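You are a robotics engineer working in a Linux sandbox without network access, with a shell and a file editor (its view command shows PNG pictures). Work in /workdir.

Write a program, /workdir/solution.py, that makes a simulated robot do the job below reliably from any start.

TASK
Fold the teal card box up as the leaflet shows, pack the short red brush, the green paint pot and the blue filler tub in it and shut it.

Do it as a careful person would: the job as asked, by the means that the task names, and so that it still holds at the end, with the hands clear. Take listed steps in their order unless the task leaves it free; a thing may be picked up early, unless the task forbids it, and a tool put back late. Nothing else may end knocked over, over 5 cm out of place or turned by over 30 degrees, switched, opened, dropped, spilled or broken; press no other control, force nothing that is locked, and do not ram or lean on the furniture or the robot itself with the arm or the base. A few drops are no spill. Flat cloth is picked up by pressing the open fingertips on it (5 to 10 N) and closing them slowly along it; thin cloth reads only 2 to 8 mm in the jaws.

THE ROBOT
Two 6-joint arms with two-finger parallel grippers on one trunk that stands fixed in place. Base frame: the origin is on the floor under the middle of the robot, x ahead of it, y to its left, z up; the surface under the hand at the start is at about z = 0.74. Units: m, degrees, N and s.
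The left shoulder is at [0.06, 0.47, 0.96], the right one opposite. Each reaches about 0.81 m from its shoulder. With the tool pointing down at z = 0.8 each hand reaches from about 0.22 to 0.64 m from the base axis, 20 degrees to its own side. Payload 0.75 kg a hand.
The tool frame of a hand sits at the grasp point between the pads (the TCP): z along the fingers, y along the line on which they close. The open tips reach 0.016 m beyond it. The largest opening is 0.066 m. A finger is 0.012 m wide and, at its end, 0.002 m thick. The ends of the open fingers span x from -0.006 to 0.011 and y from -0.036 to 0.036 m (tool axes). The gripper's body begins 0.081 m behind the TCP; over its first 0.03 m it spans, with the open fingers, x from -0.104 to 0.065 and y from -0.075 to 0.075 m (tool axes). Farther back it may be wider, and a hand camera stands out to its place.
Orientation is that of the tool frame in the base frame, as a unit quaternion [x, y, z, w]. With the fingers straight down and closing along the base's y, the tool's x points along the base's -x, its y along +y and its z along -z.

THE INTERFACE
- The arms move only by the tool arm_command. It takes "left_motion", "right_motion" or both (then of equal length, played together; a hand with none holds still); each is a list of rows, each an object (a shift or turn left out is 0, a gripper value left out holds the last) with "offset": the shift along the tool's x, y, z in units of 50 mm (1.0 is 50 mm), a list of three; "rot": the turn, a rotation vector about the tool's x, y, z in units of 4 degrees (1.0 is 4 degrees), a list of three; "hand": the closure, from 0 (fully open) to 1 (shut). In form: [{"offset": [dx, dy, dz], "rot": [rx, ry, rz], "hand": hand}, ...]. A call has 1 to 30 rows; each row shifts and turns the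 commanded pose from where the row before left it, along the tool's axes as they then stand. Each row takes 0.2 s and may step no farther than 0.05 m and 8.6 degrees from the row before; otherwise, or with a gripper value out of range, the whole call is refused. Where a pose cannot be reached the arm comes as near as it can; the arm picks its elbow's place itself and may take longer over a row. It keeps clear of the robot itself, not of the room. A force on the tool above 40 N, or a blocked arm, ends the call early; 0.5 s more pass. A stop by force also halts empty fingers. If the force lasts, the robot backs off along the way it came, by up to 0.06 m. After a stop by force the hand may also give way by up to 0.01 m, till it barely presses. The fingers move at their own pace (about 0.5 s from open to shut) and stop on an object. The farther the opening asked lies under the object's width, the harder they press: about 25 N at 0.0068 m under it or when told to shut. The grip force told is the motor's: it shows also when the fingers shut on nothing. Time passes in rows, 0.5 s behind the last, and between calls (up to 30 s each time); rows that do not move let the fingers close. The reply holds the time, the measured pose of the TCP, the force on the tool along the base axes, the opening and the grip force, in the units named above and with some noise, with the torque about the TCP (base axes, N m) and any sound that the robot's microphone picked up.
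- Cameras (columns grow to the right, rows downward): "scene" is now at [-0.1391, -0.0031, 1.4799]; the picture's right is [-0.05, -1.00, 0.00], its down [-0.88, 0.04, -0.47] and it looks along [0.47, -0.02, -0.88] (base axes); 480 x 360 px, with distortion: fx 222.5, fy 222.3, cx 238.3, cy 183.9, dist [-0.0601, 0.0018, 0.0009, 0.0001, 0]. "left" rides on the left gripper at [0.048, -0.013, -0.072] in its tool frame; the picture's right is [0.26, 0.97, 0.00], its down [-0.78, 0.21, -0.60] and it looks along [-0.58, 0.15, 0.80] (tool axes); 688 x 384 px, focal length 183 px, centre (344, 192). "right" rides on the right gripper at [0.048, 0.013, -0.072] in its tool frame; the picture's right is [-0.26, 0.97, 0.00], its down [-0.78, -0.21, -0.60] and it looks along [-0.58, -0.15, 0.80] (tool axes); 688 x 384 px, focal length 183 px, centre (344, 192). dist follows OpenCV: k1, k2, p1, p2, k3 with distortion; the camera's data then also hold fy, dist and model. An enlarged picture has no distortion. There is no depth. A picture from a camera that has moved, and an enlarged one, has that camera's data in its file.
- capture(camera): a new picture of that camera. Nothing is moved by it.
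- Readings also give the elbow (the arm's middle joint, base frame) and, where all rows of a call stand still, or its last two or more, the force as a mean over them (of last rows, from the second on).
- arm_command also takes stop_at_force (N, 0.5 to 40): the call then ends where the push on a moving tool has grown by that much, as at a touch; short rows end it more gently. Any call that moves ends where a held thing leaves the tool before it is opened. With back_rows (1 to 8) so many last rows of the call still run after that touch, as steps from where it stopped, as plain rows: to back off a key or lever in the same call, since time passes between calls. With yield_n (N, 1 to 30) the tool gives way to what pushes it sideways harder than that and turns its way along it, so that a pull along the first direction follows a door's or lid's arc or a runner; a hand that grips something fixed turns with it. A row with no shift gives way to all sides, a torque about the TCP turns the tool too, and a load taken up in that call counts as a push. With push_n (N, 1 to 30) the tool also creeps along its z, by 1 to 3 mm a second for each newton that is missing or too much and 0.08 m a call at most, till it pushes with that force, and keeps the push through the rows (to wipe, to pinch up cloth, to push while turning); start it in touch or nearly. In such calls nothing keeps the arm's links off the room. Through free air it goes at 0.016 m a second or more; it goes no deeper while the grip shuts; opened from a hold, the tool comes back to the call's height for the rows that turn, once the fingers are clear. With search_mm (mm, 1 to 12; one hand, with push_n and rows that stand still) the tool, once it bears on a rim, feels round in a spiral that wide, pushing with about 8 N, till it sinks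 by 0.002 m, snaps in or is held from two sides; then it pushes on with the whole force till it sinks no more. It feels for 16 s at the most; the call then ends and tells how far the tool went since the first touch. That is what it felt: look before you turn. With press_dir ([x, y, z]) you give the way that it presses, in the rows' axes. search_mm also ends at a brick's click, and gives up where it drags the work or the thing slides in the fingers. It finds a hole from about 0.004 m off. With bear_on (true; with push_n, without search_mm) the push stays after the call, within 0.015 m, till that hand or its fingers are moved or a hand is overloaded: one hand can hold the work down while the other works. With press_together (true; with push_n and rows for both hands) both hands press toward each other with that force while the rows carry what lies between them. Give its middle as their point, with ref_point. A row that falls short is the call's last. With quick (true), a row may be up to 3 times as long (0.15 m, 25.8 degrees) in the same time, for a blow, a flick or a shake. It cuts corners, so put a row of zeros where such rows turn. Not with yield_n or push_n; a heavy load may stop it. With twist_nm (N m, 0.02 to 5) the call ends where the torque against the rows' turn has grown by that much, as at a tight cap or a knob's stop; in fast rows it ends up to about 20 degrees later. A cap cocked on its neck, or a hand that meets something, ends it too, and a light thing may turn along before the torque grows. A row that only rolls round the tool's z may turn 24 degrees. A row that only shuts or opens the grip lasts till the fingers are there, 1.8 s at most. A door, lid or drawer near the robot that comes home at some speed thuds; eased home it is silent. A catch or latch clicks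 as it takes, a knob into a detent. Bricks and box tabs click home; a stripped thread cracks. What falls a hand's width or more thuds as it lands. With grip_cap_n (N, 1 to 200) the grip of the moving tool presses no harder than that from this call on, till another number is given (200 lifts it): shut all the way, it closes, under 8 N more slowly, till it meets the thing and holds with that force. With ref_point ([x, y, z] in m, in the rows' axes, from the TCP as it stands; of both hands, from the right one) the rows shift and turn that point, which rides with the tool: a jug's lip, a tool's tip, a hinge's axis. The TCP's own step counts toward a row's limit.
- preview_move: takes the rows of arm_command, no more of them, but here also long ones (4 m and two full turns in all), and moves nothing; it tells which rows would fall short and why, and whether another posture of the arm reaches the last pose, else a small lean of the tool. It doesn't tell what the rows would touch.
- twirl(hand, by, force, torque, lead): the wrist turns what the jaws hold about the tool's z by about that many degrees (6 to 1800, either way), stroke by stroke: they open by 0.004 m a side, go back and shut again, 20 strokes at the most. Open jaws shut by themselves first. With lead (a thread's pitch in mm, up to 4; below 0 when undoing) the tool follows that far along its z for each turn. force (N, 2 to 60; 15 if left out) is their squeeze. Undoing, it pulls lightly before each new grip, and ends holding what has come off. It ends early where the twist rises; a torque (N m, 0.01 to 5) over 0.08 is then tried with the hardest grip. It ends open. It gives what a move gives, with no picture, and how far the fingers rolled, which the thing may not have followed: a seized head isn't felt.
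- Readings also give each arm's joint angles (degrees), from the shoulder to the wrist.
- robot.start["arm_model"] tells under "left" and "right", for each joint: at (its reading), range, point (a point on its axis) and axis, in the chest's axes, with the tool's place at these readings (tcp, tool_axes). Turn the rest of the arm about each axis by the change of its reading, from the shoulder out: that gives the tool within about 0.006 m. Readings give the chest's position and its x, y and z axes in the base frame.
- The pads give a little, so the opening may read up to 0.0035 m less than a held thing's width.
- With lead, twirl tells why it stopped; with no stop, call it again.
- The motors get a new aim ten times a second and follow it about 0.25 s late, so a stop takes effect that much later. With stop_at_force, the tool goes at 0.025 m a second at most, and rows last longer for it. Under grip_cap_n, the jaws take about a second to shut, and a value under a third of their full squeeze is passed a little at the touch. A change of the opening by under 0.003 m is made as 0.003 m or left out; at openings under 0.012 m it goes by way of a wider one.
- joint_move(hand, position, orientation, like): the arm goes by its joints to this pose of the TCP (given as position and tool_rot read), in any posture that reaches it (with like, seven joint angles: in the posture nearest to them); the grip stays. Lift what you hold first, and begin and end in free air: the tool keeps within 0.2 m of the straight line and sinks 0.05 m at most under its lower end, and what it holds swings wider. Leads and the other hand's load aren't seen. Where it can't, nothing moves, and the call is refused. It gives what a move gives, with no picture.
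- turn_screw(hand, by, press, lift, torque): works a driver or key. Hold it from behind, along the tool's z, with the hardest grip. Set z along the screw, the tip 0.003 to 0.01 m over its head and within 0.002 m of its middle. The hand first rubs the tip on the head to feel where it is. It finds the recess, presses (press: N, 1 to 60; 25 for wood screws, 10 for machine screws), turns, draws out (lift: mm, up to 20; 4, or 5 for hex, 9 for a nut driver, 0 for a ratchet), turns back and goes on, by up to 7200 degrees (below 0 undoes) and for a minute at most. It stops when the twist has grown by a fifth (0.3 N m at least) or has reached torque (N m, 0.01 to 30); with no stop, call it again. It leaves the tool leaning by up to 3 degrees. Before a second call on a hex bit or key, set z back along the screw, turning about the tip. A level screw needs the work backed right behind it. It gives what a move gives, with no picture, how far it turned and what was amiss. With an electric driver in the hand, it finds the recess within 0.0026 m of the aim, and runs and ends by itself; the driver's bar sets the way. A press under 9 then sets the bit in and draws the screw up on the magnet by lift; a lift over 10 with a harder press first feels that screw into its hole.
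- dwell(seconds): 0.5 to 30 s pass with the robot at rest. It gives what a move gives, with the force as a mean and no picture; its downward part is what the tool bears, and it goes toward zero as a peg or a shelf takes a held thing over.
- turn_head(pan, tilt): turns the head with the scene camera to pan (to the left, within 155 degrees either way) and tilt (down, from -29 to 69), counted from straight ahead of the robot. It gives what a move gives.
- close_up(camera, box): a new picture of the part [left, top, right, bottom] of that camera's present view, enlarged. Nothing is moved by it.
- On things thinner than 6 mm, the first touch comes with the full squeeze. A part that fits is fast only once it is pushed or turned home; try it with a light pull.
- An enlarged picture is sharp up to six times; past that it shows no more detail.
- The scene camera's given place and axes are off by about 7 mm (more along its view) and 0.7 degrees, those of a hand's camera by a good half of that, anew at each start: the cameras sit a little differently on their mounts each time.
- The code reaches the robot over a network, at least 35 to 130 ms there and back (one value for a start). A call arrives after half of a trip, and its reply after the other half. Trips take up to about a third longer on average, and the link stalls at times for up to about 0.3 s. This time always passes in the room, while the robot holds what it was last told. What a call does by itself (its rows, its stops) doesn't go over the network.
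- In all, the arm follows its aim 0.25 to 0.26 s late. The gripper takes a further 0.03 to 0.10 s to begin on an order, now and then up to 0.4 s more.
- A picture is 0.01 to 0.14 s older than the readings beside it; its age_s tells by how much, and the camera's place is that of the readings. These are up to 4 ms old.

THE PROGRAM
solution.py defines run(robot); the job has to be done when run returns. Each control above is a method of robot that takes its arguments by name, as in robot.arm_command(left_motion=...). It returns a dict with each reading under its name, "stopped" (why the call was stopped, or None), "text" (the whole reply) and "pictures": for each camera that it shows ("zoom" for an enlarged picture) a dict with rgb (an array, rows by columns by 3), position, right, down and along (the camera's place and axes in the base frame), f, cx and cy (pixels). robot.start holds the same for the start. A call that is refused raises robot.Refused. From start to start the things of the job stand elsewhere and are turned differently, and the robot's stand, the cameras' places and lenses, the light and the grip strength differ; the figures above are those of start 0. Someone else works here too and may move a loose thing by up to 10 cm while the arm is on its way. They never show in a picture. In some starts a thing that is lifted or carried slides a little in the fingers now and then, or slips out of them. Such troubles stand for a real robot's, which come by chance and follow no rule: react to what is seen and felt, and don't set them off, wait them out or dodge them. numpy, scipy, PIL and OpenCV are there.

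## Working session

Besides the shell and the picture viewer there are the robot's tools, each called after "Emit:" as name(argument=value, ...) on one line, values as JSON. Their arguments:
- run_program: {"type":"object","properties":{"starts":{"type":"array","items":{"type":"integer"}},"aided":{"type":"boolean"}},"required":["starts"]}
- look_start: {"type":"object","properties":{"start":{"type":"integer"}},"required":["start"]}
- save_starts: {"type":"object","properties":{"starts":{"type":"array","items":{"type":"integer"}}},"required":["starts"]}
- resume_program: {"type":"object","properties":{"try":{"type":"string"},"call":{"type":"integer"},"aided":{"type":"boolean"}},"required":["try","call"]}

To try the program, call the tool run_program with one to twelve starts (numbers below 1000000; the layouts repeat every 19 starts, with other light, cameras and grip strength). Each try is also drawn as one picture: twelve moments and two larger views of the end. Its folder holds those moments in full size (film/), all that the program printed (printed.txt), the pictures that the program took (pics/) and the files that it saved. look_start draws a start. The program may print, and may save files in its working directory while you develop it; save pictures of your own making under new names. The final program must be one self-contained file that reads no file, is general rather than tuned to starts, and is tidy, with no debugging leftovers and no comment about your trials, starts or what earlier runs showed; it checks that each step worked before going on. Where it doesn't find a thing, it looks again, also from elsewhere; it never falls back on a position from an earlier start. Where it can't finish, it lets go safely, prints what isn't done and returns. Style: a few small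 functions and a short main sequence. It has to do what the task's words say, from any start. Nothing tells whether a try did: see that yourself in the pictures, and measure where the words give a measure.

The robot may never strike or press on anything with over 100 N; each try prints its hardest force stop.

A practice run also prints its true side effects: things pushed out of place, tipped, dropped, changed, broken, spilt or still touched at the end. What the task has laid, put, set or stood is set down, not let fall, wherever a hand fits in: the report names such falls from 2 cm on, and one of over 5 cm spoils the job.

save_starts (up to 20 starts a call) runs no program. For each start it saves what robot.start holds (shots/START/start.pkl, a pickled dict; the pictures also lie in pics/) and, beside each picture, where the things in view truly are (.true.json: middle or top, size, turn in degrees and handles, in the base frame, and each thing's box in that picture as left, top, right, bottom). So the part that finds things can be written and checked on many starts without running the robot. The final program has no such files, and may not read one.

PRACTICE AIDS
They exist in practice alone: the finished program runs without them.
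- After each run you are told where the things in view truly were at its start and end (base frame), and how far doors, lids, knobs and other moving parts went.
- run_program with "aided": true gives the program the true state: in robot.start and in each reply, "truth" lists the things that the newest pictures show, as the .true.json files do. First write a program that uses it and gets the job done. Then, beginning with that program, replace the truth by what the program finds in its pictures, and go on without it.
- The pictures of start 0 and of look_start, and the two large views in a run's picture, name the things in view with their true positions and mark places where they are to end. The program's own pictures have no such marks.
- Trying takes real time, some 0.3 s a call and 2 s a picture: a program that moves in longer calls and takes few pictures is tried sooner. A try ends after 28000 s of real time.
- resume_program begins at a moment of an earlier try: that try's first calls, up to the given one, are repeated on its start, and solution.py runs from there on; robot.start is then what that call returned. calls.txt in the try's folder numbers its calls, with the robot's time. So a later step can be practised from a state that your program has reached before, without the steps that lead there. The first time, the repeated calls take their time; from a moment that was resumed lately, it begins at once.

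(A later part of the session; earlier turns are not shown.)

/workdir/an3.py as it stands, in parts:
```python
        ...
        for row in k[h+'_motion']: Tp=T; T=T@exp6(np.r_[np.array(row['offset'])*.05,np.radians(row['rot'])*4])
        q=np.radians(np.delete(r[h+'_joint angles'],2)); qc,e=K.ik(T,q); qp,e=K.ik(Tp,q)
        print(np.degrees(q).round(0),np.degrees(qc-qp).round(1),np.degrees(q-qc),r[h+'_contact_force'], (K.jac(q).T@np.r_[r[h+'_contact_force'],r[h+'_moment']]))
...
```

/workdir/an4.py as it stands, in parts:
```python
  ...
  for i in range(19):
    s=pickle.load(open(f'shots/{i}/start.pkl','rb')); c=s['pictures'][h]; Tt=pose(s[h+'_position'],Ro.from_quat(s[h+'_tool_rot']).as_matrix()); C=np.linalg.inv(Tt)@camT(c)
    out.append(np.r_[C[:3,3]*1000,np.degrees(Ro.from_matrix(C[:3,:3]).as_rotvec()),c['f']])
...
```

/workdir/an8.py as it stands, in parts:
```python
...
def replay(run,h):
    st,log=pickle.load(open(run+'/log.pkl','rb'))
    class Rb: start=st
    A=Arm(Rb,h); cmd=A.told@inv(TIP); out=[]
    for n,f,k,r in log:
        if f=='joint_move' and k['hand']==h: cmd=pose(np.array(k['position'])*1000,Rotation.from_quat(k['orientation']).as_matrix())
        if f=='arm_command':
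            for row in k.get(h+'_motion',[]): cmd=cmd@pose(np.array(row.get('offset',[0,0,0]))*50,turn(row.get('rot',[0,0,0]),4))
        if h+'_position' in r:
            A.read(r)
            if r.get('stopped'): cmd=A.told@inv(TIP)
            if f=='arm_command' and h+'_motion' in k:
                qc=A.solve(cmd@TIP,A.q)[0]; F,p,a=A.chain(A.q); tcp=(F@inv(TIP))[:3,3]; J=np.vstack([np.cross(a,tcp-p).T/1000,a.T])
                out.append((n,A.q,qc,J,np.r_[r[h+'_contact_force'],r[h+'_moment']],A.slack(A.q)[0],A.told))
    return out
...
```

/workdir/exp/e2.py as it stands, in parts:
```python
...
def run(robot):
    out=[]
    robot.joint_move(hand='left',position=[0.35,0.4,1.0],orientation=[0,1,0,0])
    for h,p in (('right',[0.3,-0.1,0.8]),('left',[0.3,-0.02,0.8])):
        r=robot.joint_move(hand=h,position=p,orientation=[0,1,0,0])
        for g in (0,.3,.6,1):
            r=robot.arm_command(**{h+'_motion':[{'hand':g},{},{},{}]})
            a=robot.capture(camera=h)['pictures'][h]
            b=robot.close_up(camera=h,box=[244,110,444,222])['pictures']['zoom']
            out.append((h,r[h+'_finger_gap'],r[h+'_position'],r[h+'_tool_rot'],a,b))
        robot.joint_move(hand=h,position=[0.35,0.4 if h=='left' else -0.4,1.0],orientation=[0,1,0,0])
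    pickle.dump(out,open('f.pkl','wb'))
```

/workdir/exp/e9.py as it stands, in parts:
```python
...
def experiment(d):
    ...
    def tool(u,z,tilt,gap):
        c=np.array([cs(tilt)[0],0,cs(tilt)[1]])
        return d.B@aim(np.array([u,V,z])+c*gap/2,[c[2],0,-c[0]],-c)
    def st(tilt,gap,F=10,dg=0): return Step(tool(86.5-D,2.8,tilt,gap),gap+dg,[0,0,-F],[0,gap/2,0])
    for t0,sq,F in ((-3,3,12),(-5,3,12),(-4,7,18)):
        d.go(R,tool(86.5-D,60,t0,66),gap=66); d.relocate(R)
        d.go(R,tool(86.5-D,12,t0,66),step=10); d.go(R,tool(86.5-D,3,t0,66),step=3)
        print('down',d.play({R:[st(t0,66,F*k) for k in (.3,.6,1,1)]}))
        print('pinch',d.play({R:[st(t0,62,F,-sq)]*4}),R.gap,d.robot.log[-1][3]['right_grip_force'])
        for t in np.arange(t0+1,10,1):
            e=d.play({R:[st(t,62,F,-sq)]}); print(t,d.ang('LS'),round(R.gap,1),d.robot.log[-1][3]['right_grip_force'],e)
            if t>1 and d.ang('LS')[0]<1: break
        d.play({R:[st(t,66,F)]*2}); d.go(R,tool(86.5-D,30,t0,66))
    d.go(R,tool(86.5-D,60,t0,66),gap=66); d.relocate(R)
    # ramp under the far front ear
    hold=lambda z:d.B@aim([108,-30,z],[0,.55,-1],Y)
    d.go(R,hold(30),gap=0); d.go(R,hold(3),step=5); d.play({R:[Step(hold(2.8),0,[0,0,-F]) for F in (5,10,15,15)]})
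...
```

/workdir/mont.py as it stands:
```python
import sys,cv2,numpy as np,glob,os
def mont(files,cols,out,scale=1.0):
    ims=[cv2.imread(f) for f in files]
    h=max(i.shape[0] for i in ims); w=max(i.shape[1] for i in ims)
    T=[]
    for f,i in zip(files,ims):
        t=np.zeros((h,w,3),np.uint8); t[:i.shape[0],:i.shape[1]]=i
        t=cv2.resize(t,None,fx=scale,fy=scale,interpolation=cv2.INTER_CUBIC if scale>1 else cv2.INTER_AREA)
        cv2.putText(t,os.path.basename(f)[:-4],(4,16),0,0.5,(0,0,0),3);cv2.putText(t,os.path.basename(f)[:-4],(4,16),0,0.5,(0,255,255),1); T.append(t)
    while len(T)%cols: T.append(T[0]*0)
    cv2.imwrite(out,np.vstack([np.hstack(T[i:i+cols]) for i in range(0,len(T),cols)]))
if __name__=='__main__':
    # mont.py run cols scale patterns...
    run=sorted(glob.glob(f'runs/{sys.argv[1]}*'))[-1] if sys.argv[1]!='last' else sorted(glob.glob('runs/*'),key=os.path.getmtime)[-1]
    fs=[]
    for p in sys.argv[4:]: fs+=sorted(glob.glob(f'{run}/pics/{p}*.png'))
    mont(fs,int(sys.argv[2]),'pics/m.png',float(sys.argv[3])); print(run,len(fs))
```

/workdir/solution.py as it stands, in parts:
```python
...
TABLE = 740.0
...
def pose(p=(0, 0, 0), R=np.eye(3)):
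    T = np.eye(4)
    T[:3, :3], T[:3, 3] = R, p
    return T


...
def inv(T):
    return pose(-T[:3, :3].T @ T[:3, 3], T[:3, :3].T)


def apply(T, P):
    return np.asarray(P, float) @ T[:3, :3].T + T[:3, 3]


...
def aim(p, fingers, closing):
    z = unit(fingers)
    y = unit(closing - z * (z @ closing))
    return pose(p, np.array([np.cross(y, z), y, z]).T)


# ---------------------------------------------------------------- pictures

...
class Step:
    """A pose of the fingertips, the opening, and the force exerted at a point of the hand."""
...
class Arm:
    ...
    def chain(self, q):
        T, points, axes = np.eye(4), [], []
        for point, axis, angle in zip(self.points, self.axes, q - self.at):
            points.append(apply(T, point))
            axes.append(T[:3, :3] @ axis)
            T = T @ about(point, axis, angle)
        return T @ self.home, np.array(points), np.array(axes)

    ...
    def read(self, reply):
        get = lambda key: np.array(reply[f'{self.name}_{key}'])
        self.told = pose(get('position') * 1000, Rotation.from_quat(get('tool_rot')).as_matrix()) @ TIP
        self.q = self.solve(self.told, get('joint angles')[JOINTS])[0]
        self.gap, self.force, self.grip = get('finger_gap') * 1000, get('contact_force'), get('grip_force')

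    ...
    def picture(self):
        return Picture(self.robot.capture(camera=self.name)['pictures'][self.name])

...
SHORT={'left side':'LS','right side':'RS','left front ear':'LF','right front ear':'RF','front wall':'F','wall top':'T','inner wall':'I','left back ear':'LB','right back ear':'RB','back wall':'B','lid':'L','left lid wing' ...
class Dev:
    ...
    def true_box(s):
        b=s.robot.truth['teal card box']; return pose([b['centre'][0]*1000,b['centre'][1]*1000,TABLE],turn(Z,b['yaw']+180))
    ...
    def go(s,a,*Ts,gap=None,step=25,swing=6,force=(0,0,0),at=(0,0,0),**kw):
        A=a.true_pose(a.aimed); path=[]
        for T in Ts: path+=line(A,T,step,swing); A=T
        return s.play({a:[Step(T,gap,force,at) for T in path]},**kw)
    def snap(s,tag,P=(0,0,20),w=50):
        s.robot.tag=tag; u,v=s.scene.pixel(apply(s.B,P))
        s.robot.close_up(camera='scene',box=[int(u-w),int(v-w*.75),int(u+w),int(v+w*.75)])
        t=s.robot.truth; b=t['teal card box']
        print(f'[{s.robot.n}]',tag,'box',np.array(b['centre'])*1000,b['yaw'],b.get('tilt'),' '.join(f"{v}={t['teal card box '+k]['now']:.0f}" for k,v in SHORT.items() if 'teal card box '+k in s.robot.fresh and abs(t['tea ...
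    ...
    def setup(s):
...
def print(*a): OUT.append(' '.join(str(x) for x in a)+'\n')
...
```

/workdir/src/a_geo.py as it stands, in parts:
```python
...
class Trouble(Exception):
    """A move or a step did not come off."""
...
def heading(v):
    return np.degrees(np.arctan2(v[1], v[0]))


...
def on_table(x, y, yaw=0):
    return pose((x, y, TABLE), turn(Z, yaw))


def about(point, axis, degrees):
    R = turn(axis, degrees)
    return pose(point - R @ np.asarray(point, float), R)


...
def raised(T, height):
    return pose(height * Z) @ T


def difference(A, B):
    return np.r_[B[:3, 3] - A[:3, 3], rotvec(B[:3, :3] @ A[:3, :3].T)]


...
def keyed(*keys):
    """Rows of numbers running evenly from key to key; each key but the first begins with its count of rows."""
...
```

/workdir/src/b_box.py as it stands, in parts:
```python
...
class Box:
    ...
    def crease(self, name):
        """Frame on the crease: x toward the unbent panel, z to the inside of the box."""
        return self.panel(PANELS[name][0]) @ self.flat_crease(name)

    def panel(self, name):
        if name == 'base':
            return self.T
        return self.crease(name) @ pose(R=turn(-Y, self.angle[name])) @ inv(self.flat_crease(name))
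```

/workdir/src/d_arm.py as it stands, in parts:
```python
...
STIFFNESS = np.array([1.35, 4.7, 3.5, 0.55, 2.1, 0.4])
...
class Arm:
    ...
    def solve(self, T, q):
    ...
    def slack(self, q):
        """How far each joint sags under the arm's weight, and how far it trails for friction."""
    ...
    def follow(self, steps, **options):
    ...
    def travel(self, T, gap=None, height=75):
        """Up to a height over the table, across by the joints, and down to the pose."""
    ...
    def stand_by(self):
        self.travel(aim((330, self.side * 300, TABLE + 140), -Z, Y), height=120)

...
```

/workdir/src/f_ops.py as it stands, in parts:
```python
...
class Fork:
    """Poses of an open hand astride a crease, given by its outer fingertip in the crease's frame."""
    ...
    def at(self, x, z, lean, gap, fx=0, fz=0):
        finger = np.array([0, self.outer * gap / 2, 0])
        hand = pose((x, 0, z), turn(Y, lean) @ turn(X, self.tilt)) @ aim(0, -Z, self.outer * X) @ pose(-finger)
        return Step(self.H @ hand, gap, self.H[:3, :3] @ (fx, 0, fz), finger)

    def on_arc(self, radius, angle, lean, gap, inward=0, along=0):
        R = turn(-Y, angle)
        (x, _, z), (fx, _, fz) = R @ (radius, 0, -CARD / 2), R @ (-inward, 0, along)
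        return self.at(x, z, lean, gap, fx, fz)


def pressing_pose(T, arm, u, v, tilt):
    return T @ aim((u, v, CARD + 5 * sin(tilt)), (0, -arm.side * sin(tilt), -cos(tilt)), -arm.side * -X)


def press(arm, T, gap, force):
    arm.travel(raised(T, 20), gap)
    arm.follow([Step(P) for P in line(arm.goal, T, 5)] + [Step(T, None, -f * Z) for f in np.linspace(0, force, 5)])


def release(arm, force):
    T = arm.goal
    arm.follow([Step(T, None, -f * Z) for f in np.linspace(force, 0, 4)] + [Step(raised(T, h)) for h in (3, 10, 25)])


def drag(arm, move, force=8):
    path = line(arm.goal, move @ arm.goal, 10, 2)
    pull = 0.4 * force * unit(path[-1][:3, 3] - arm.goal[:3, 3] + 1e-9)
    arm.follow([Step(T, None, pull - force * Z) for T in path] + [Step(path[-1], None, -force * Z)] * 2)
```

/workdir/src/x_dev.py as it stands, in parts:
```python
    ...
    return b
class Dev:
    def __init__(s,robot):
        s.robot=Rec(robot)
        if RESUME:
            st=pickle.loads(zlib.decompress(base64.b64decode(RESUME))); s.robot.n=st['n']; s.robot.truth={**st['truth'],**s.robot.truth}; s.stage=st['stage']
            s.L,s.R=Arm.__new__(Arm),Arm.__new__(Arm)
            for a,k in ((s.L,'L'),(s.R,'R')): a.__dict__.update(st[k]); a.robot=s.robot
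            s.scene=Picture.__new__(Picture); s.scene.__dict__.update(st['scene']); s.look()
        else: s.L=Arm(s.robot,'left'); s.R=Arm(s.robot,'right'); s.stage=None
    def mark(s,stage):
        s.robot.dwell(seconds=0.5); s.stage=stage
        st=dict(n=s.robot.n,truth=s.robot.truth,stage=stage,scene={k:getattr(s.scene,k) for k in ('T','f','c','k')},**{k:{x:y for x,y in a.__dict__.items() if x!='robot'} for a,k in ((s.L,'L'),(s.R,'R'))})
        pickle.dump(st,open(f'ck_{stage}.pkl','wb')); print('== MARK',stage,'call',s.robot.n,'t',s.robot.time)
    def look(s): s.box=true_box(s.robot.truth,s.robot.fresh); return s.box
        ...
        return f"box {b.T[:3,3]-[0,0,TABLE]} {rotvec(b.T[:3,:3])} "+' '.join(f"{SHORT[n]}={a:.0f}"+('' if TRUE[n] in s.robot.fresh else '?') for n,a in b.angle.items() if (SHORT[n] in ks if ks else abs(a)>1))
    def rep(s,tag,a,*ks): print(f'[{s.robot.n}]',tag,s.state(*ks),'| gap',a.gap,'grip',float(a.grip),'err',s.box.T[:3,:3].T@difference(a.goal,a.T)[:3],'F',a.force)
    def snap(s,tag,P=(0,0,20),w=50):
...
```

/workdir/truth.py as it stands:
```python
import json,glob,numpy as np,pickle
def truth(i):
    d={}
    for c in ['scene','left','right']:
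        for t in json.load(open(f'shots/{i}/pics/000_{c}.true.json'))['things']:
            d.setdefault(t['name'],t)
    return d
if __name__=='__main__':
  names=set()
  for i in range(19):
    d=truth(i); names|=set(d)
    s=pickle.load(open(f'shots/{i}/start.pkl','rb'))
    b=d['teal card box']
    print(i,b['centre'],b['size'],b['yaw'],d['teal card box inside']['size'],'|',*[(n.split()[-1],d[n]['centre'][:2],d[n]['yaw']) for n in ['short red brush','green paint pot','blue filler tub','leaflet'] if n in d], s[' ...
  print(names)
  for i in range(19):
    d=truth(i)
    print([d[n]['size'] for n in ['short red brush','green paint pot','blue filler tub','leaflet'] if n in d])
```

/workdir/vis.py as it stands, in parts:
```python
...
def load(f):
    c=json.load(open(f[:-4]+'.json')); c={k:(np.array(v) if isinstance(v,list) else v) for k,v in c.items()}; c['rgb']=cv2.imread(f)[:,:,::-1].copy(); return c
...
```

```bash
cd /workdir && cat > dry.py <<'E'
#!/usr/bin/env python3
"""dry.py start [-v]: kinematic run of solution.py with clearance checks per call"""
import sys,pickle,numpy as np
from scipy.spatial import cKDTree
from scipy.spatial.transform import Rotation
import solution as S
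from truth import truth
def cube(x,y,s,d=8):
    g=[np.linspace(a,b,max(2,int((b-a)/d)+1)) for a,b in (x,y,s)]; P=np.stack(np.meshgrid(*g,indexing='ij'),-1)
    m=np.ones(P.shape[:3],bool); m[1:-1,1:-1,1:-1]=0; return P[m]*[1,1,-1]
def body(side): return np.vstack([cube((-25,25),(-75,75),(97,125)),cube((15,63),(-25-13*side,25-13*side),(72,115)),cube((-107,0),(-25,25),(122,170)),cube((-30,30),(-35,35),(125,240))])
BODY={1:body(1),-1:body(-1)}
def fingers(gap):
    P=[]
    for s in np.arange(0,97,4.):
        w=min(5+.3*s,25); t=min(2+.38*s,30)
        for x in np.linspace(-w,w,5):
            for y in (0,t): P+=[(x,gap/2+y,-s),(x,-gap/2-y,-s)]
    return np.array(P)
def box_cloud(box):
    out={}
    for n,(_,_,_,o) in S.PANELS.items():
        o=np.array(o,np.float32); g=np.stack(np.meshgrid(np.arange(o[:,0].min(),o[:,0].max(),5),np.arange(o[:,1].min(),o[:,1].max(),5)),-1).reshape(-1,2)
        g=np.array([p for p in g if S.cv2.pointPolygonTest(o,(float(p[0]),float(p[1])),False)>=0]+[a+(b-a)*t for a,b in zip(o,np.roll(o,1,0)) for t in np.linspace(0,1,20)])
        out[n]=np.c_[g,np.full(len(g),1.4)]
    return out
CLOUD=box_cloud(None)
class Fake:
    Refused=RuntimeError
    def __init__(s,n):
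        s.start=pickle.load(open(f'shots/{n}/start.pkl','rb')); s.start['truth']=list(truth(n).values()); s.steps=[]; s.t=0; s.arms={}; s.gap={'left':66,'right':66}; s.n=0
    def reply(s):
        r={'stopped':None,'time_s':s.t}
        for n,a in s.arms.items():
            T=a.chain(a.aimed)[0]@S.inv(S.TIP)
            r.update({n+'_position':T[:3,3]/1000,n+'_tool_rot':Rotation.from_matrix(T[:3,:3]).as_quat(),n+'_joint angles':np.insert(a.aimed,2,0),n+'_finger_gap':s.gap[n]/1000,n+'_contact_force':[0,0,0],n+'_grip_force':0})
        return r
    def arm_command(s,**k):
        s.t+=0.7+0.2*max(len(v) for a,v in k.items() if a.endswith('motion'))
        if s.steps:
            W={}
            def low(k,v,info=''):
                if k not in W or v<W[k][0]: W[k]=(v,info)
            box=DEV[0].box; cl={n:S.apply(box.panel(n),P) for n,P in CLOUD.items()}; names=np.concatenate([[n]*len(P) for n,P in cl.items()]); tree=cKDTree(np.vstack(list(cl.values())))
            for a,T,gap,q in s.steps:
                if gap is not None: s.gap[a.name]=gap
                B=S.apply(T,BODY[a.side]); F=S.apply(T,fingers(s.gap[a.name])); o=s.arms['left' if a.name=='right' else 'right']; O=S.apply(o.goal,np.vstack([BODY[o.side],fingers(s.gap[o.name])])); A=np.vstack([B,F])
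                low('hands',cKDTree(O).query(A)[0].min()); low('platform',np.maximum(A[:,0]-175,A[:,2]-833).min()); low('table',B[:,2].min()-740)
                dd,ii=tree.query(B); low('body-box',dd.min(),names[ii[dd.argmin()]])
                low('reach',600-np.linalg.norm(T[:3,3]-216*T[:3,2]-[60,470*a.side,960])); low('J5',min(q[4],126-q[4])); low('J46',175-max(abs(q[3]),abs(q[5]))); low('maxx',600-A[A[:,2]<900,0].max(initial=0))
            lim=dict(hands=30,platform=12,table=15,reach=25,J5=20,J46=8,maxx=60); lim['body-box']=10
            bad={k:v for k,v in W.items() if v[0]<lim[k] or '-v' in sys.argv}
            import inspect
            if bad: S.print('  !!',a.name,'/'.join(f'{f.function}:{f.lineno}' for f in inspect.stack()[3:7] if f.function not in('run','<module>')),' '.join(f'{k}={v[0]:.0f}{v[1]}' for k,v in bad.items()),'q',q.round())
        s.steps=[]; return s.reply()
    def joint_move(s,**k): s.t+=2; return s.reply()
    def turn_head(s,**k): return s.reply()
    def dwell(s,seconds): s.t+=seconds; return s.reply()
    def capture(s,camera): return {'pictures':{camera:s.start['pictures'][camera]}}
    def close_up(s,camera,box): return {'pictures':{'zoom':s.start['pictures'][camera]}}
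DEV=[]; fake=Fake(int(sys.argv[1])); S.DRY=True; S.RESUME=None
old=S.Arm.command_for
def cf(a,step):
    r=old(a,step); fake.steps.append((a,step.T,step.gap,a.aimed)); return r
S.Arm.command_for=cf
di=S.Dev.__init__
def init(d,robot): di(d,robot); fake.arms={'left':d.L,'right':d.R}; DEV.append(d); d.box=S.true_box(d.robot.truth)
S.Dev.__init__=init; S.Dev.look=lambda d:d.box; S.Dev.rep=lambda *a:None; S.Dev.snap=lambda *a,**k:None; S.Dev.mark=lambda d,st:S.print('== mark',st,'t',fake.t)
d=S.Dev(fake)
try: S.experiment(d)
except Exception:
    import traceback; S.print(traceback.format_exc()[-700:])
print(''.join(S.OUT),'time',round(fake.t))
E
chmod +x dry.py
cat > v <<'E'
#!/bin/bash
python3 mont.py "$@"
E
cat > exp/f1.py <<'E'
def item(d,name): t=d.robot.truth[name]; return np.array(t['centre'][:2])*1000,t['yaw']
def move_item(d,name,to):
    L=d.L; p,yaw=item(d,name); G=aim((*p,TABLE+10),-Z,Y); P=aim((*to,TABLE+10.5),-Z,Y)
    L.travel(raised(G,45),66); L.go(G,step=12); L.follow([Step(G,0)]*4); d.rep('grip',L,'-')
    L.travel(raised(P,10),height=50); L.go(P,step=4); L.follow([Step(P,66)]*3); L.go(raised(P,60)); print(item(d,name))
def slide(d,arm,u,v,tilt,to,gap=60):
    T=pressing_pose(d.look().T,arm,u,v,tilt); press(arm,T,gap,8)
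    for i in range(3):
        b=d.look(); d.rep('slide',arm,'-'); e=difference(b.T,to)
        if np.linalg.norm(e[:2])<5 and abs(e[5])<2: break
        drag(arm,to@inv(b.T))
        if DRY: b.T=to
    release(arm,8)
def lift(d,A,name,v,Lp,camera,t=7,S=7,tilt=0,top=143,G=60,up=2,hold=9):
    k=SHORT[name]; P=apply(inv(d.box.T)@d.box.crease(name),(10,v,20))
    for attempt in range(3):
        f=Fork(d.look().crease(name)@pose((0,v,0)),camera,tilt); z0=-1.4+1+5*abs(sin(tilt))
        A.travel(f.at(Lp+5,25,t,G).T,G); A.go(f.at(Lp+5,z0+3,t,G).T,step=5)
        A.follow([f.at(Lp+5,z0,t,G,0,-F) for F in (1,3,3)]); d.rep('down',A,k)
        A.follow([f.at(x,z0,t,G,-s,-3) for x,s in keyed((Lp+5,0),(5,Lp,S),(1,Lp,S))]); d.rep('touch',A,k); d.snap('touch',P,35); A.picture()
        last=0
        for a in (6,12,20,30,40,50,60,70):
            A.follow([f.on_arc(Lp,x,t,G,S*min(1,50/a),up) for x in np.linspace(last,a,5)[1:]]); d.rep(a,A,k); last=a
            if a>15 and d.look().angle[name]<a/4 and not DRY: break
        else: break
        A.go(raised(A.goal,25)); S+=2; t+=2
    else: raise Trouble('no lift')
    d.snap('lifted',P,35); A.picture()
    r=Lp*.75
    A.follow([f.on_arc(*x,G,s,up) for *x,s in keyed((Lp,70,t,S*.7),(4,Lp,85,t,0),(4,r,88,t,0))]); d.rep('slid',A,k)
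    A.follow([f.on_arc(*x,G,0,up) for x in keyed((r,88,t),(11,r,top,t+8))]); d.rep('top',A,k); d.snap('top',P,35); A.picture()
    A.read(d.robot.dwell(seconds=hold)); d.rep('held',A,k)
    A.follow([f.on_arc(*x,G) for x in keyed((r,top,t+8),(8,r,70,t),(3,r+30,75,t))]); d.rep('rest',A,k)
    if DRY: d.box.angle[name]=88
def experiment(d):
    L,R=d.L,d.R
    if not d.stage:
        d.setup(); move_item(d,'green paint pot',(290,230)); L.stand_by()
        slide(d,R,0,-55,0,on_table(335,-40)); R.stand_by(); d.mark('placed')
    if d.stage=='placed' or DRY:
        press(L,pressing_pose(d.look().T,L,-40,-20,30),50,18); d.rep('pressed',L)
        lift(d,R,'far side',-60,45.2,-Y); R.stand_by(); release(L,18)
        slide(d,L,0,-20,30,on_table(368,-40),50); d.mark('far')
    if d.stage=='far' or DRY:
        press(L,pressing_pose(d.look().T,L,25,-20,30),40,18); d.rep('pressed',L)
        lift(d,R,'near side',60,45.2,-Y); R.stand_by(); release(L,18); L.stand_by(); d.mark('sides')
E
./mk f1 && ./dry.py 0
```

```text
  !! right travel:383/setup:547/experiment:598 J5=20 q [ 47.  18. 117.  42.  20.  60.]
  !! right travel:383/setup:547/experiment:598 J5=20 q [48. 44. 68. 18. 83. 23.]
[0. 0. 0. 0. 0. 0. 0. 0. 0. 0. 0. 0.]
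[0. 0. 0. 0. 0. 0. 0. 0. 0. 0. 0. 0.]
(array([413., 160.]), 0.0)
== mark placed t 78.9
  !! right lift:583/experiment:602 hands=26 q [ 45.  46.  69.   5.  70. -47.]
  !! right lift:590/experiment:602 hands=13 q [ 46.  45.  73.   5.  67. -46.]
  !! right lift:591/experiment:602 hands=3 q [ 46.  46.  73.  11.  72. -49.]
  !! right lift:593/experiment:602 hands=4 q [ 45.  44.  68.   5.  73. -47.]
  !! right travel:383/stand_by:394/experiment:602 hands=27 q [ 32.   2. 121.   0.  57.  32.]
== mark far t 139.6
  !! right travel:383/lift:578/experiment:606 hands=27 q [ 65.  29. 105.  -9.  43. -19.]
  !! right go:373/lift:578/experiment:606 platform=2 q [ 65.  32. 106. -10.  40. -18.]
  !! right lift:579/experiment:606 platform=-0 q [ 65.  32. 106. -10.  40. -18.]
  !! right lift:580/experiment:606 platform=-0 q [ 64.  33. 105. -10.  40. -18.]
  !! right lift:583/experiment:606 platform=5 q [ 64.  32. 105. -10.  40. -18.]
  !! right lift:583/experiment:606 platform=5 q [ 64.  31. 105. -10.  41. -19.]
  !! right lift:583/experiment:606 platform=9 q [ 64.  31. 105.  -9.  42. -19.]
  !! right lift:583/experiment:606 hands=26 q [ 62.  29. 103.  -9.  45. -22.]
  !! right lift:583/experiment:606 hands=19 q [ 62.  29. 102.  -9.  46. -23.]
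  !! right lift:583/experiment:606 hands=12 q [ 61.  29. 101.  -8.  47. -24.]
  !! right lift:590/experiment:606 hands=1 q [ 59.  31.  99.  -8.  46. -25.]
  !! right lift:591/experiment:606 hands=2 q [ 59.  33. 100. -20.  42. -17.]
  !! right lift:593/experiment:606 hands=2 q [ 61.  27. 101.  -8.  50. -24.]
  !! right travel:383/stand_by:394/experiment:606 hands=12 q [ 32.   2. 121.   0.  57.  32.]
== mark sides t 195.6
 time 196
```

```bash
cd /workdir && sed -i 's/turn(X, self.tilt))/turn(X, -self.outer * self.tilt))/' src/f_ops.py && for cfg in "Y 0 30" "Y -10 30" "Y 0 38" "-Y 10 30" "-Y 10 38"; do set -- $cfg; sed "s/45.2,-Y)/45.2,$1,tilt=$2)/; s/-20,30/-20,$3/" exp/f1.py > exp/t.py; ./mk t; echo $cfg; ./dry.py 0 | grep -o 'lift.*\(hands\|platform\|J46\|reach\|box\)=[-0-9]*' | awk '{printf "%s %s %s; ",substr($1,6),$2,$3}'; echo; done
```

```text
Y 0 30
583/experiment:602 hands=26 ; 590/experiment:602 hands=13 ; 591/experiment:602 hands=3 ; 593/experiment:602 hands=4 ; 578/experiment:606 hands=29 ; 578/experiment:606 hands=28 platform=2; 579/experiment:606 platform=-0 ; 580/experiment:606 hands=26 platform=-0; 583/experiment:606 hands=25 platform=5; 583/experiment:606 hands=24 platform=5; 583/experiment:606 hands=22 platform=9; 583/experiment:606 hands=18 ; 583/experiment:606 hands=16 ; 583/experiment:606 hands=13 ; 583/experiment:606 hands=12 ; 583/experiment:606 hands=12 ; 590/experiment:606 hands=1 ; 591/experiment:606 hands=2 ; 593/experiment:606 hands=2 ; 
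Y -10 30
583/experiment:602 hands=27 ; 590/experiment:602 hands=15 ; 591/experiment:602 hands=6 ; 593/experiment:602 hands=6 ; 578/experiment:606 platform=0 ; 579/experiment:606 platform=-0 ; 580/experiment:606 platform=-0 ; 583/experiment:606 platform=4 ; 583/experiment:606 hands=29 platform=5; 583/experiment:606 hands=28 platform=6; 583/experiment:606 hands=28 platform=9; 583/experiment:606 hands=28 ; 583/experiment:606 hands=27 ; 583/experiment:606 hands=20 ; 583/experiment:606 hands=13 ; 590/experiment:606 hands=2 ; 591/experiment:606 hands=4 ; 593/experiment:606 hands=4 ; 
Y 0 38
583/experiment:602 hands=28 ; 590/experiment:602 hands=16 ; 591/experiment:602 hands=8 ; 593/experiment:602 hands=8 ; 578/experiment:606 platform=2 ; 579/experiment:606 platform=-0 ; 580/experiment:606 platform=-0 ; 583/experiment:606 hands=30 platform=5; 583/experiment:606 hands=29 platform=5; 583/experiment:606 hands=27 platform=9; 583/experiment:606 hands=25 ; 583/experiment:606 hands=24 ; 583/experiment:606 hands=25 ; 583/experiment:606 hands=21 ; 583/experiment:606 hands=15 ; 590/experiment:606 hands=6 ; 591/experiment:606 hands=6 ; 593/experiment:606 hands=6 ; 
-Y 10 30
583/experiment:602 hands=27 ; 590/experiment:602 hands=15 ; 591/experiment:602 hands=6 ; 593/experiment:602 hands=6 ; 578/experiment:606 platform=0 ; 579/experiment:606 platform=-0 ; 580/experiment:606 platform=-0 ; 583/experiment:606 platform=4 ; 583/experiment:606 platform=5 ; 583/experiment:606 platform=6 ; 583/experiment:606 platform=9 ; 583/experiment:606 hands=27 ; 583/experiment:606 hands=20 ; 583/experiment:606 hands=13 ; 590/experiment:606 hands=2 ; 591/experiment:606 hands=4 ; 593/experiment:606 hands=4 ; 
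-Y 10 38
590/experiment:602 hands=29 ; 591/experiment:602 hands=26 ; 593/experiment:602 hands=26 ; 578/experiment:606 platform=0 ; 579/experiment:606 platform=-0 ; 580/experiment:606 platform=-0 ; 583/experiment:606 platform=4 ; 583/experiment:606 platform=5 ; 583/experiment:606 platform=6 ; 583/experiment:606 platform=9 ; 583/experiment:606 hands=28 ; 590/experiment:606 hands=25 ; 591/experiment:606 hands=26 ; 593/experiment:606 hands=26 ; 
```

```bash
cd /workdir && python3 - <<'E'
s=open('exp/f1.py').read()
s=s.replace("A.follow([f.on_arc(*x,G,0,up) for x in keyed((r,88,t),(11,r,top,t+8))])","A.follow([f.on_arc(*x,0,up) for x in keyed((r,88,t,G),(10,r,115,t+8,24),(7,r,top,t+12,24))])")
s=s.replace("A.follow([f.on_arc(*x,G) for x in keyed((r,top,t+8),(8,r,70,t),(3,r+30,75,t))])","A.follow([f.on_arc(*x,24) for x in keyed((r,top,t+12),(8,r,76,t),(3,r+30,82,t))])")
s=s.replace("t=7,S=7,tilt=0,top=143,G=60","t=6,S=7,tilt=0,top=143,G=66").replace("on_table(368,-40),50","on_table(372,-40,-6),50").replace("L,25,-20,30)","L,15,45,35)").replace("'near side',60,45.2,-Y)","'near side',0,45.2,-Y)").replace("L,-40,-20,30","L,-40,-15,35")
open('exp/f1.py','w').write(s)
E
./mk f1; ./dry.py 0
```

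```text
  !! right travel:383/setup:547/experiment:598 J5=20 q [ 47.  18. 117.  42.  20.  60.]
  !! right travel:383/setup:547/experiment:598 J5=20 q [48. 44. 68. 18. 83. 23.]
[0. 0. 0. 0. 0. 0. 0. 0. 0. 0. 0. 0.]
[0. 0. 0. 0. 0. 0. 0. 0. 0. 0. 0. 0.]
(array([413., 160.]), 0.0)
== mark placed t 78.9
  !! right lift:583/experiment:602 hands=23 q [ 45.  45.  71.   5.  69. -47.]
  !! right lift:590/experiment:602 hands=10 q [ 46.  44.  75.   5.  66. -46.]
  !! right lift:591/experiment:602 hands=11 q [ 44.  51.  65.  13.  78. -51.]
  !! right lift:593/experiment:602 hands=29 q [ 44.  45.  66.   4.  73. -47.]
== mark far t 141.0
  !! right travel:383/lift:578/experiment:606 hands=21 q [ 67.  39.  85.  -7.  54. -13.]
  !! right go:373/lift:578/experiment:606 platform=7 q [ 67.  42.  85.  -7.  51. -12.]
  !! right lift:579/experiment:606 platform=7 q [ 67.  42.  85.  -7.  51. -12.]
  !! right lift:580/experiment:606 hands=28 platform=7 q [ 67.  42.  85.  -7.  51. -13.]
  !! right lift:583/experiment:606 hands=28 platform=11 q [ 67.  42.  85.  -7.  52. -13.]
  !! right lift:583/experiment:606 hands=29 platform=12 q [ 67.  41.  85.  -7.  52. -13.]
  !! right lift:583/experiment:606 hands=29 q [ 66.  41.  85.  -7.  53. -13.]
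  !! right lift:583/experiment:606 hands=24 q [ 66.  40.  84.  -7.  54. -14.]
  !! right lift:583/experiment:606 hands=18 q [ 66.  40.  84.  -7.  55. -14.]
  !! right lift:583/experiment:606 hands=13 q [ 65.  39.  83.  -7.  56. -15.]
  !! right lift:583/experiment:606 hands=6 q [ 64.  39.  82.  -7.  57. -16.]
  !! right lift:583/experiment:606 hands=3 q [ 64.  39.  81.  -7.  57. -17.]
  !! right lift:590/experiment:606 hands=3 q [ 62.  41.  80.  -7.  57. -18.]
  !! right lift:591/experiment:606 hands=2 q [ 66.  41.  84. -22.  51.  -4.]
  !! right lift:593/experiment:606 hands=5 q [ 65.  37.  82.  -7.  59. -16.]
  !! right travel:383/stand_by:394/experiment:606 hands=17 q [ 32.   2. 121.   0.  57.  32.]
== mark sides t 199.2
 time 199
```

```bash
cd /workdir && cat > srch.py <<'E'
import numpy as np,itertools
from scipy.spatial import cKDTree
from solution import *
from builtins import print
src=open('dry.py').read(); exec(src[src.index('def cube'):src.index('def box_cloud')])
class A: side=1
b=Box(on_table(0,0)); res=[]
for cam,tilt,u,dv,ht in itertools.product((1,-1),(0,10),(15,35),(35,50),(30,40)):
    H=cKDTree(apply(pressing_pose(b.T,A,u,dv,ht),np.vstack([BODY[1],fingers(40)])))
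    f=Fork(b.crease('near side'),cam*Y,-cam*tilt); out=[]
    for x in ((45,0,6,66),(45,70,6,66),(34,88,6,66),(34,115,14,24),(34,143,18,24),(34,143,30,24)):
        s=f.on_arc(*x); out.append(H.query(apply(s.T,np.vstack([BODY[-1],fingers(s.gap)])))[0].min())
    print(cam,tilt,u,dv,ht,np.round(out))
E
python3 srch.py
```

```text
1 0 15 35 30 [12.  2.  1.  4.  1.  4.]
1 0 15 35 40 [18.  7.  7. 10.  9. 18.]
1 0 15 50 30 [18.  2.  1.  6.  3. 15.]
1 0 15 50 40 [32. 22. 20. 23. 22. 32.]
1 0 35 35 30 [31.  9.  3.  6.  4. 13.]
1 0 35 35 40 [34. 19.  8. 24. 17. 24.]
1 0 35 50 30 [34. 17.  4. 19. 14. 21.]
1 0 35 50 40 [43. 28. 22. 35. 31. 36.]
1 10 15 35 30 [18.  3.  1.  7.  5. 18.]
1 10 15 35 40 [31. 26. 21. 27. 28. 34.]
1 10 15 50 30 [31. 13. 14. 14. 15. 29.]
1 10 15 50 40 [45. 35. 22. 42. 42. 47.]
1 10 35 35 30 [34. 17.  4. 23. 18. 26.]
1 10 35 35 40 [42. 31. 28. 37. 34. 41.]
1 10 35 50 30 [42. 21. 14. 29. 27. 37.]
1 10 35 50 40 [53. 44. 42. 48. 47. 52.]
-1 0 15 35 30 [26.  2.  1.  5.  1. 23.]
-1 0 15 35 40 [28.  7.  7. 10.  9. 29.]
-1 0 15 50 30 [27.  2.  1.  6.  3. 25.]
-1 0 15 50 40 [29. 22. 22. 23. 22. 36.]
-1 0 35 35 30 [37. 16.  3. 23. 20. 38.]
-1 0 35 35 40 [47. 19.  8. 28. 25. 47.]
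-1 0 35 50 30 [47. 17.  4. 25. 22. 44.]
-1 0 35 50 40 [48. 28. 22. 35. 33. 52.]
-1 10 15 35 30 [33.  3.  1.  7.  5. 26.]
-1 10 15 35 40 [40. 26. 27. 27. 28. 38.]
-1 10 15 50 30 [34. 13. 14. 14. 15. 29.]
-1 10 15 50 40 [47. 41. 35. 42. 43. 48.]
-1 10 35 35 30 [48. 17.  4. 25. 23. 45.]
-1 10 35 35 40 [56. 31. 28. 37. 36. 53.]
-1 10 35 50 30 [52. 21. 14. 29. 27. 47.]
-1 10 35 50 40 [61. 44. 42. 48. 48. 61.]
```

```bash
cd /workdir && sed -i "s/L,15,45,35)/L,30,55,36)/; s/L,-40,-15,35/L,-40,-10,36/; s/45.2,-Y)/45.2,-Y,tilt=10)/" exp/f1.py && ./mk f1 && ./dry.py 0
```

```text
  !! right travel:383/setup:547/experiment:598 J5=20 q [ 47.  18. 117.  42.  20.  60.]
  !! right travel:383/setup:547/experiment:598 J5=20 q [48. 44. 68. 18. 83. 23.]
[0. 0. 0. 0. 0. 0. 0. 0. 0. 0. 0. 0.]
[0. 0. 0. 0. 0. 0. 0. 0. 0. 0. 0. 0.]
(array([413., 160.]), 0.0)
== mark placed t 78.9
== mark far t 141.4
  !! right go:373/lift:578/experiment:606 platform=6 q [ 66.  37.  96.  -4.  36. -15.]
  !! right lift:579/experiment:606 platform=5 q [ 66.  37.  96.  -4.  35. -15.]
  !! right lift:580/experiment:606 platform=5 q [ 65.  38.  96.  -4.  36. -16.]
  !! right lift:583/experiment:606 platform=10 q [ 65.  37.  96.  -4.  36. -16.]
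  !! right lift:583/experiment:606 platform=10 q [ 65.  37.  95.  -4.  37. -16.]
  !! right lift:583/experiment:606 platform=12 q [ 65.  36.  95.  -4.  38. -17.]
== mark sides t 199.8
 time 200
```

Emit:
run_program(starts=[0], aided=true)

```text
start 0: the program ran to its end; ended at 136 s after 78 calls; force stops 0; side effects: kit box is still touched; picture: runs/017_start0/film.png
truly, at the start (base frame, m): teal card box middle [0.324, -0.05, 0.741], turned -160.0 degrees; short red brush middle [0.38, 0.311, 0.748], turned -38.0 degrees; teal card box inside top [0.325, -0.051, 0.743], turned -160.0 degrees; green paint pot middle [0.413, 0.16, 0.757], turned 0.0 degrees; blue filler tub middle [0.491, 0.271, 0.754], turned 42.0 degrees; teal card box left front ear middle [0.388, 0.093, 0.742], turned to -0.0 degrees (shut 90.0, open 0.0); teal card box inner wall middle [0.269, 0.101, 0.742], turned to -0.0 degrees (shut 90.0, open 0.0); teal card box wall top middle [0.278, 0.077, 0.742], turned to -0.0 degrees (shut 90.0, open 0.0); teal card box right side middle [0.222, -0.087, 0.741], turned to 0.0 degrees (shut 90.0, open 0.0); leaflet middle [0.644, 0.089, 0.873], turned -90.0 degrees; teal card box front wall middle [0.287, 0.053, 0.742], turned to 0.0 degrees (shut 90.0, open 0.0); teal card box back wall middle [0.362, -0.152, 0.741], turned to 0.0 degrees (shut 90.0, open 0.0); teal card box right front ear middle [0.183, 0.018, 0.742], turned to 0.0 degrees (shut 90.0, open 0.0); teal card box right back ear middle [0.259, -0.189, 0.741], turned to 0.0 degrees (shut 90.0, open 0.0); teal card box left side middle [0.427, -0.012, 0.741], turned to 0.0 degrees (shut 90.0, open 0.0); teal card box left back ear middle [0.464,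 -0.114, 0.742], turned to 0.0 degrees (shut 90.0, open 0.0)
truly, at the end (base frame, m): teal card box middle [0.29, -0.051, 0.741], turned -173.0 degrees; short red brush middle [0.38, 0.311, 0.748], turned -38.0 degrees; teal card box inside top [0.29, -0.052, 0.743], turned -173.0 degrees; green paint pot middle [0.289, 0.228, 0.757], turned 0.0 degrees; blue filler tub middle [0.491, 0.271, 0.754], turned 42.0 degrees; teal card box right side middle [0.182, -0.065, 0.742], turned to 0.4 degrees (shut 90.0, open 0.0); teal card box left side middle [0.398, -0.037, 0.742], turned to 0.2 degrees (shut 90.0, open 0.0); teal card box left back ear middle [0.412, -0.144, 0.742], turned to 0.1 degrees (shut 90.0, open 0.0); teal card box back wall middle [0.304, -0.159, 0.741], turned to 0.0 degrees (shut 90.0, open 0.0); teal card box front wall middle [0.276, 0.058, 0.742], turned to 0.1 degrees (shut 90.0, open 0.0); teal card box right back ear middle [0.196, -0.172, 0.742], turned to 0.1 degrees (shut 90.0, open 0.0); teal card box right front ear middle [0.167, 0.046, 0.742], turned to 0.0 degrees (shut 90.0, open 0.0); teal card box wall top middle [0.272, 0.083, 0.742], turned to -0.0 degrees (shut 90.0, open 0.0); teal card box inner wall middle [0.269, 0.109, 0.742], turned to -0.0 degrees (shut 90.0, open 0.0); teal card box left front ear middle [0.383, 0.074, 0.742], turned to 0.0 degrees (shut 90.0, open 0.0); teal card box left lid wing middle [0.416, -0.252, 0.742], turned to 0.0 degrees (shut 90.0, open 0.0)
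truly, parts that move: teal card box left front ear turns from 90 (shut) to 0 (open) degrees: -0 at the start, -0 to -0 on the way, 0 at the end; teal card box inner wall turns from 90 (shut) to 0 (open) degrees: -0 at the start, -0 to -0 on the way, -0 at the end; teal card box wall top turns from 90 (shut) to 0 (open) degrees: -0 at the start, -0 to -0 on the way, -0 at the end; teal card box right side turns from 90 (shut) to 0 (open) degrees: 0 at the start, 0 to 0.4 on the way, 0.4 at the end; teal card box front wall turns from 90 (shut) to 0 (open) degrees: 0 at the start, 0 to 0.2 on the way, 0.1 at the end; teal card box back wall turns from 90 (shut) to 0 (open) degrees: 0 at the start, 0 to 0.1 on the way, 0 at the end; teal card box right front ear turns from 90 (shut) to 0 (open) degrees: 0 at the start, 0 to 0 on the way, 0 at the end; teal card box right back ear turns from 90 (shut) to 0 (open) degrees: 0 at the start, 0 to 0.1 on the way, 0.1 at the end
```

```bash
cd /workdir && ./o
```

```text
right mount [-5.6 -0.3  2.2] [-0.4 -0.6  0.6  0.3 -0.6 -0.6  0.5  1.6]
right view 131 [ 2.5 -6.8 -0.5 -2.3 -0.2  1.6] [ 0.1  0.1  0.  -0.   0.  -0. ]
right view 208 [ 0.8 -0.8 -0.6  0.6  0.1  0.1] [ 0.9 -0.9 -0.6  0.5  0.1  0.1]
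right view 240 [1.9 1.2 0.6 0.1 0.6 0. ] [ 1.2  0.5  0.3 -0.1  0.4 -0.1]
right view 253 [ 0.2  0.3  1.2 -0.3  0.1  0.1] [ 0.  -0.1  0.5 -0.1  0.1  0.1]
[ 0.2 -0.1 -0.1 -1.4  2.  -0.6  4.6  0.5 -1.9 -0.2 -0.1  0. ]
left mount [ 3.5 -2.2 -8.2] [ 0.6 -0.6 -0.3 -0.2  0.3  0.1 -0.7  0.9]
left view 167 [ 0.7  3.9  3.3 -0.1  3.3  5.5] [ 0.5  0.1 -0.1  0.   0.2  0.1]
left view 208 [-0.2 -0.3  1.7 -0.2 -0.2 -0.2] [-0.2 -0.1  0.3  0.  -0.1 -0. ]
left view 267 [ 1.3  2.5 -0.7 -0.7 -0.3  0.5] [-0.1  0.7  0.2 -0.2 -0.1  0.1]
left view 249 [ 0.6 -0.  -0.1  0.1 -0.1  0. ] [ 0.4 -0.1  0.   0.  -0.  -0. ]
[-0.5 -0.4  0.1  3.3  1.1  3.8  8.1  4.9  0.5  0.1 -0.1  0. ]
[27] grip box [324.4 -49.8   0.3] [ 0.   0.  20.1]  | gap 40.9 grip 25.4 err [ 0.2 -0.3 -1.4] F [ 2.  -0.4  5.3]
(array([289., 228.]), 0.0)
[34] slide box [324.4 -49.7   0.1] [ 0.   0.  20.1]  | gap 59.9 grip 0.0 err [-0.8 -0.2  0.6] F [ 1.3  0.4 13.5]
[35] slide box [322.7 -43.1   0.2] [ 0.  -0.  17.6]  | gap 59.9 grip 0.0 err [-0.5 -0.4  0.6] F [-3.1 -6.8 11.8]
[36] slide box [322.5 -40.8   0.3] [-0.1  0.  16.9]  | gap 59.8 grip 0.0 err [-1.7 -3.7  0.7] F [-2.5 -5.9 10.1]
== MARK placed call 40 t 84.0
TEXT 42 left hand out of reach, approached as far as the arm can: row 8 (row 8: the arm would meet the robot's body; short by 0.009 m and 1.0 degrees)
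[42] pressed box [318.1 -38.5   0.2] [-0.   0.1 16. ]  | gap 49.7 grip 0.2 err [-1.1 -1.1  1. ] F [-1.8  4.9  7.1]
[45] down box [318.2 -38.6   0.2] [ 0.1  0.  16. ] fS=0 | gap 66.1 grip 0.0 err [-1.5  1.1  0.3] F [-8.3 -7.7  8.5]
[46] touch box [317.8 -39.    0.2] [ 0.1  0.  15.9] fS=0 | gap 66.1 grip 0.2 err [-1.4  1.4  0.9] F [15.6  7.9 -1.5]
[47] snap touch box [317.8 -39.    0.2] [ 0.1  0.  15.9] 
[49] 6 box [315.5 -40.1   0.2] [ 0.1  0.  15.7] fS=0 | gap 66.1 grip 0.1 err [-4.2  0.6 -1.3] F [14.8  8.2 -5.7]
[50] 12 box [313.  -41.2   0.2] [ 0.1  0.1 15.4] fS=2 | gap 66.1 grip 0.0 err [-6.4  0.  -4.9] F [12.6  5.5 -5.7]
[51] 20 box [310.5 -42.5   0.5] [ 0. -0. 15.] fS=5 | gap 66.1 grip 0.1 err [-8.2 -1.5 -7.7] F [ 9.2  3.7 -6.9]
[52] 30 box [309.4 -43.2   0.3] [ 0.1  0.  14.5] fS=-0 | gap 66.1 grip 0.1 err [-15.6   7.6  -8.7] F [11.1 10.6 -6.2]
[56] down box [309.5 -43.2   0.2] [ 0.1  0.1 14.5] fS=-0 | gap 65.7 grip 0.0 err [-1.5 -0.6  0.5] F [-9.  -7.6  8.7]
[57] touch box [309.4 -43.3   0.3] [ 0.1 -0.  14.5] fS=-0 | gap 66.1 grip 0.3 err [-1.1  0.2  0.8] F [16.3  8.  -0.2]
[58] snap touch box [309.4 -43.3   0.2] [ 0.1  0.  14.5] 
[60] 6 box [307.  -44.2   0.2] [ 0.1  0.  14.2] fS=0 | gap 66.1 grip 0.4 err [-3.8 -0.6 -1.2] F [16.2  7.  -6.1]
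[61] 12 box [304.3 -45.3   0.1] [ 0.1  0.1 13.8] fS=2 | gap 66.1 grip 0.0 err [-6.4 -1.7 -4.2] F [13.2  4.9 -5.5]
[62] 20 box [303.  -46.1   0.5] [ 0.  -0.  13.3] fS=6 | gap 66.1 grip 0.3 err [-7.1 -3.1 -7.5] F [16.9  7.1 -7.7]
[63] 30 box [301.2 -47.2   0.5] [ 0.  -0.1 12.7] fS=10 | gap 66.1 grip 0.1 err [ -7.   -5.4 -10.7] F [18.   7.6 -7.3]
[64] 40 box [300.2 -48.2   0. ] [ 0.1  0.2 11.9] fS=0 | gap 66.1 grip 0.0 err [-16.2   3.4 -12. ] F [10.4  8.6 -5.1]
[68] down box [301.  -47.9   0.1] [ 0.1  0.1 12. ] fS=0 | gap 65.5 grip 0.0 err [ 1.2 -1.1  0.7] F [-1.2 -1.4  7.7]
[69] touch box [300.4 -48.2   0.1] [ 0.1  0.1 11.7] fS=-0 | gap 66.1 grip 0.6 err [-1.3 -0.3  0.9] F [18.6  6.8  0.8]
[70] snap touch box [300.4 -48.2   0.1] [ 0.1  0.1 11.7] 
[72] 6 box [297.9 -48.8   0.2] [ 0.1  0.  11.3] fS=0 | gap 66.1 grip 0.1 err [-4.3 -1.3 -1.1] F [17.2  7.1 -4.5]
[73] 12 box [295.9 -49.1   0.1] [ 0.1  0.1 10.6] fS=1 | gap 66.1 grip 0.3 err [-6.2 -2.5 -5.3] F [15.6  3.8 -6.6]
[74] 20 box [294.1 -49.3   0.3] [ 0.1 -0.  10.1] fS=5 | gap 66.1 grip 0.3 err [-7.2 -3.6 -7.9] F [16.   6.2 -6.7]
[75] 30 box [292.  -49.9   0.2] [0.1 0.1 9.1] fS=9 | gap 66.1 grip 0.2 err [ -7.7  -6.3 -12. ] F [16.7  6.8 -5.8]
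[76] 40 box [290.2 -50.8   0.5] [ 0.  -0.1  8.2] fS=14 | gap 66.1 grip 0.1 err [ -6.7  -8.3 -14.2] F [18.1  6.1 -8.5]
[77] 50 box [289.7 -50.8   0.2] [ 0.1 -0.   7.4] fS=0 | gap 66.1 grip 0.0 err [-28.1   9.4 -15.1] F [ 9.7  9.3 -4.3]
Traceback (most recent call last):
  File "solution.py", line 555, in run
    try: experiment(d)
         ~~~~~~~~~~^^^
  File "solution.py", line 602, in experiment
    lift(d,R,'far side',-60,45.2,-Y,tilt=10); R.stand_by(); release(L,18)
    ~~~~^^^^^^^^^^^^^^^^^^^^^^^^^^^^^^^^^^^^
  File "solution.py", line 587, in lift
    else: raise Trouble('no lift')
          ^^^^^^^^^^^^^^^^^^^^^^^^
<run_path>.Trouble: no lift
```

```bash
cd /workdir && python3 - <<'E'
s=open('src/x_dev.py').read()
s=s.replace("'F',a.force)","'F',s.box.T[:3,:3].T@est_force(a))")
s=s.replace("class Dev:","""def est_force(a):
    qc=a.solve(a.command,a.q)[0]; sag,play=a.slack(a.q); F,p,ax=a.chain(a.q); w=1/(play*STIFFNESS)
    return np.linalg.lstsq(np.cross(ax,F[:3,3]-p)/1000*w[:,None],STIFFNESS*(qc+sag-a.q-play*a.lead)*w,rcond=None)[0]
class Dev:""")
open('src/x_dev.py','w').write(s)
s=open('exp/f1.py').read()
s=s[:s.index('def experiment')]
open('exp/common.py','w').write(s)
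s=open('mk').read().replace("+open(f'/workdir/exp/{sys.argv[1]}.py')","+open('/workdir/exp/common.py').read()+open(f'/workdir/exp/{sys.argv[1]}.py')"); open('mk','w').write(s)
E
cat > exp/f2.py <<'E'
def experiment(d):
    L,R=d.L,d.R
    for N,tilt,mv in ((8,0,(30,-60,0)),(12,25,(0,60,0))):
        T=pressing_pose(d.look().T,R,0,-40,tilt); press(R,T,50,N); d.look(); d.rep('press',R,'-')
        drag(R,pose(mv),N); d.rep(f'drag {mv}',R,'-'); release(R,N); d.rep('rel',R,'-')
    b=d.look(); press(L,pressing_pose(b.T,L,60,70,25),30,5); d.rep('pivot',L,'-')
    b=d.look(); press(R,pressing_pose(b.T,R,0,-270,0),50,12); d.rep('press',R,'-')
    drag(R,about(apply(b.T,(60,70,0)),Z,-heading(b.T[:3,0])),12); d.rep('turn',R,'-'); d.rep('turn',L,'-'); release(R,12); release(L,5); d.mark('square')
    press(L,pressing_pose(d.look().T,L,-20,0,36),40,22); d.rep('pressed',L)
    lift(d,R,'far side',-65,45.2,-Y,tilt=10,G=60,t=7,up=4); R.stand_by(); release(L,22); d.mark('far')
E
./mk f2 017 placed
```

```text
017_start0 call 40
```

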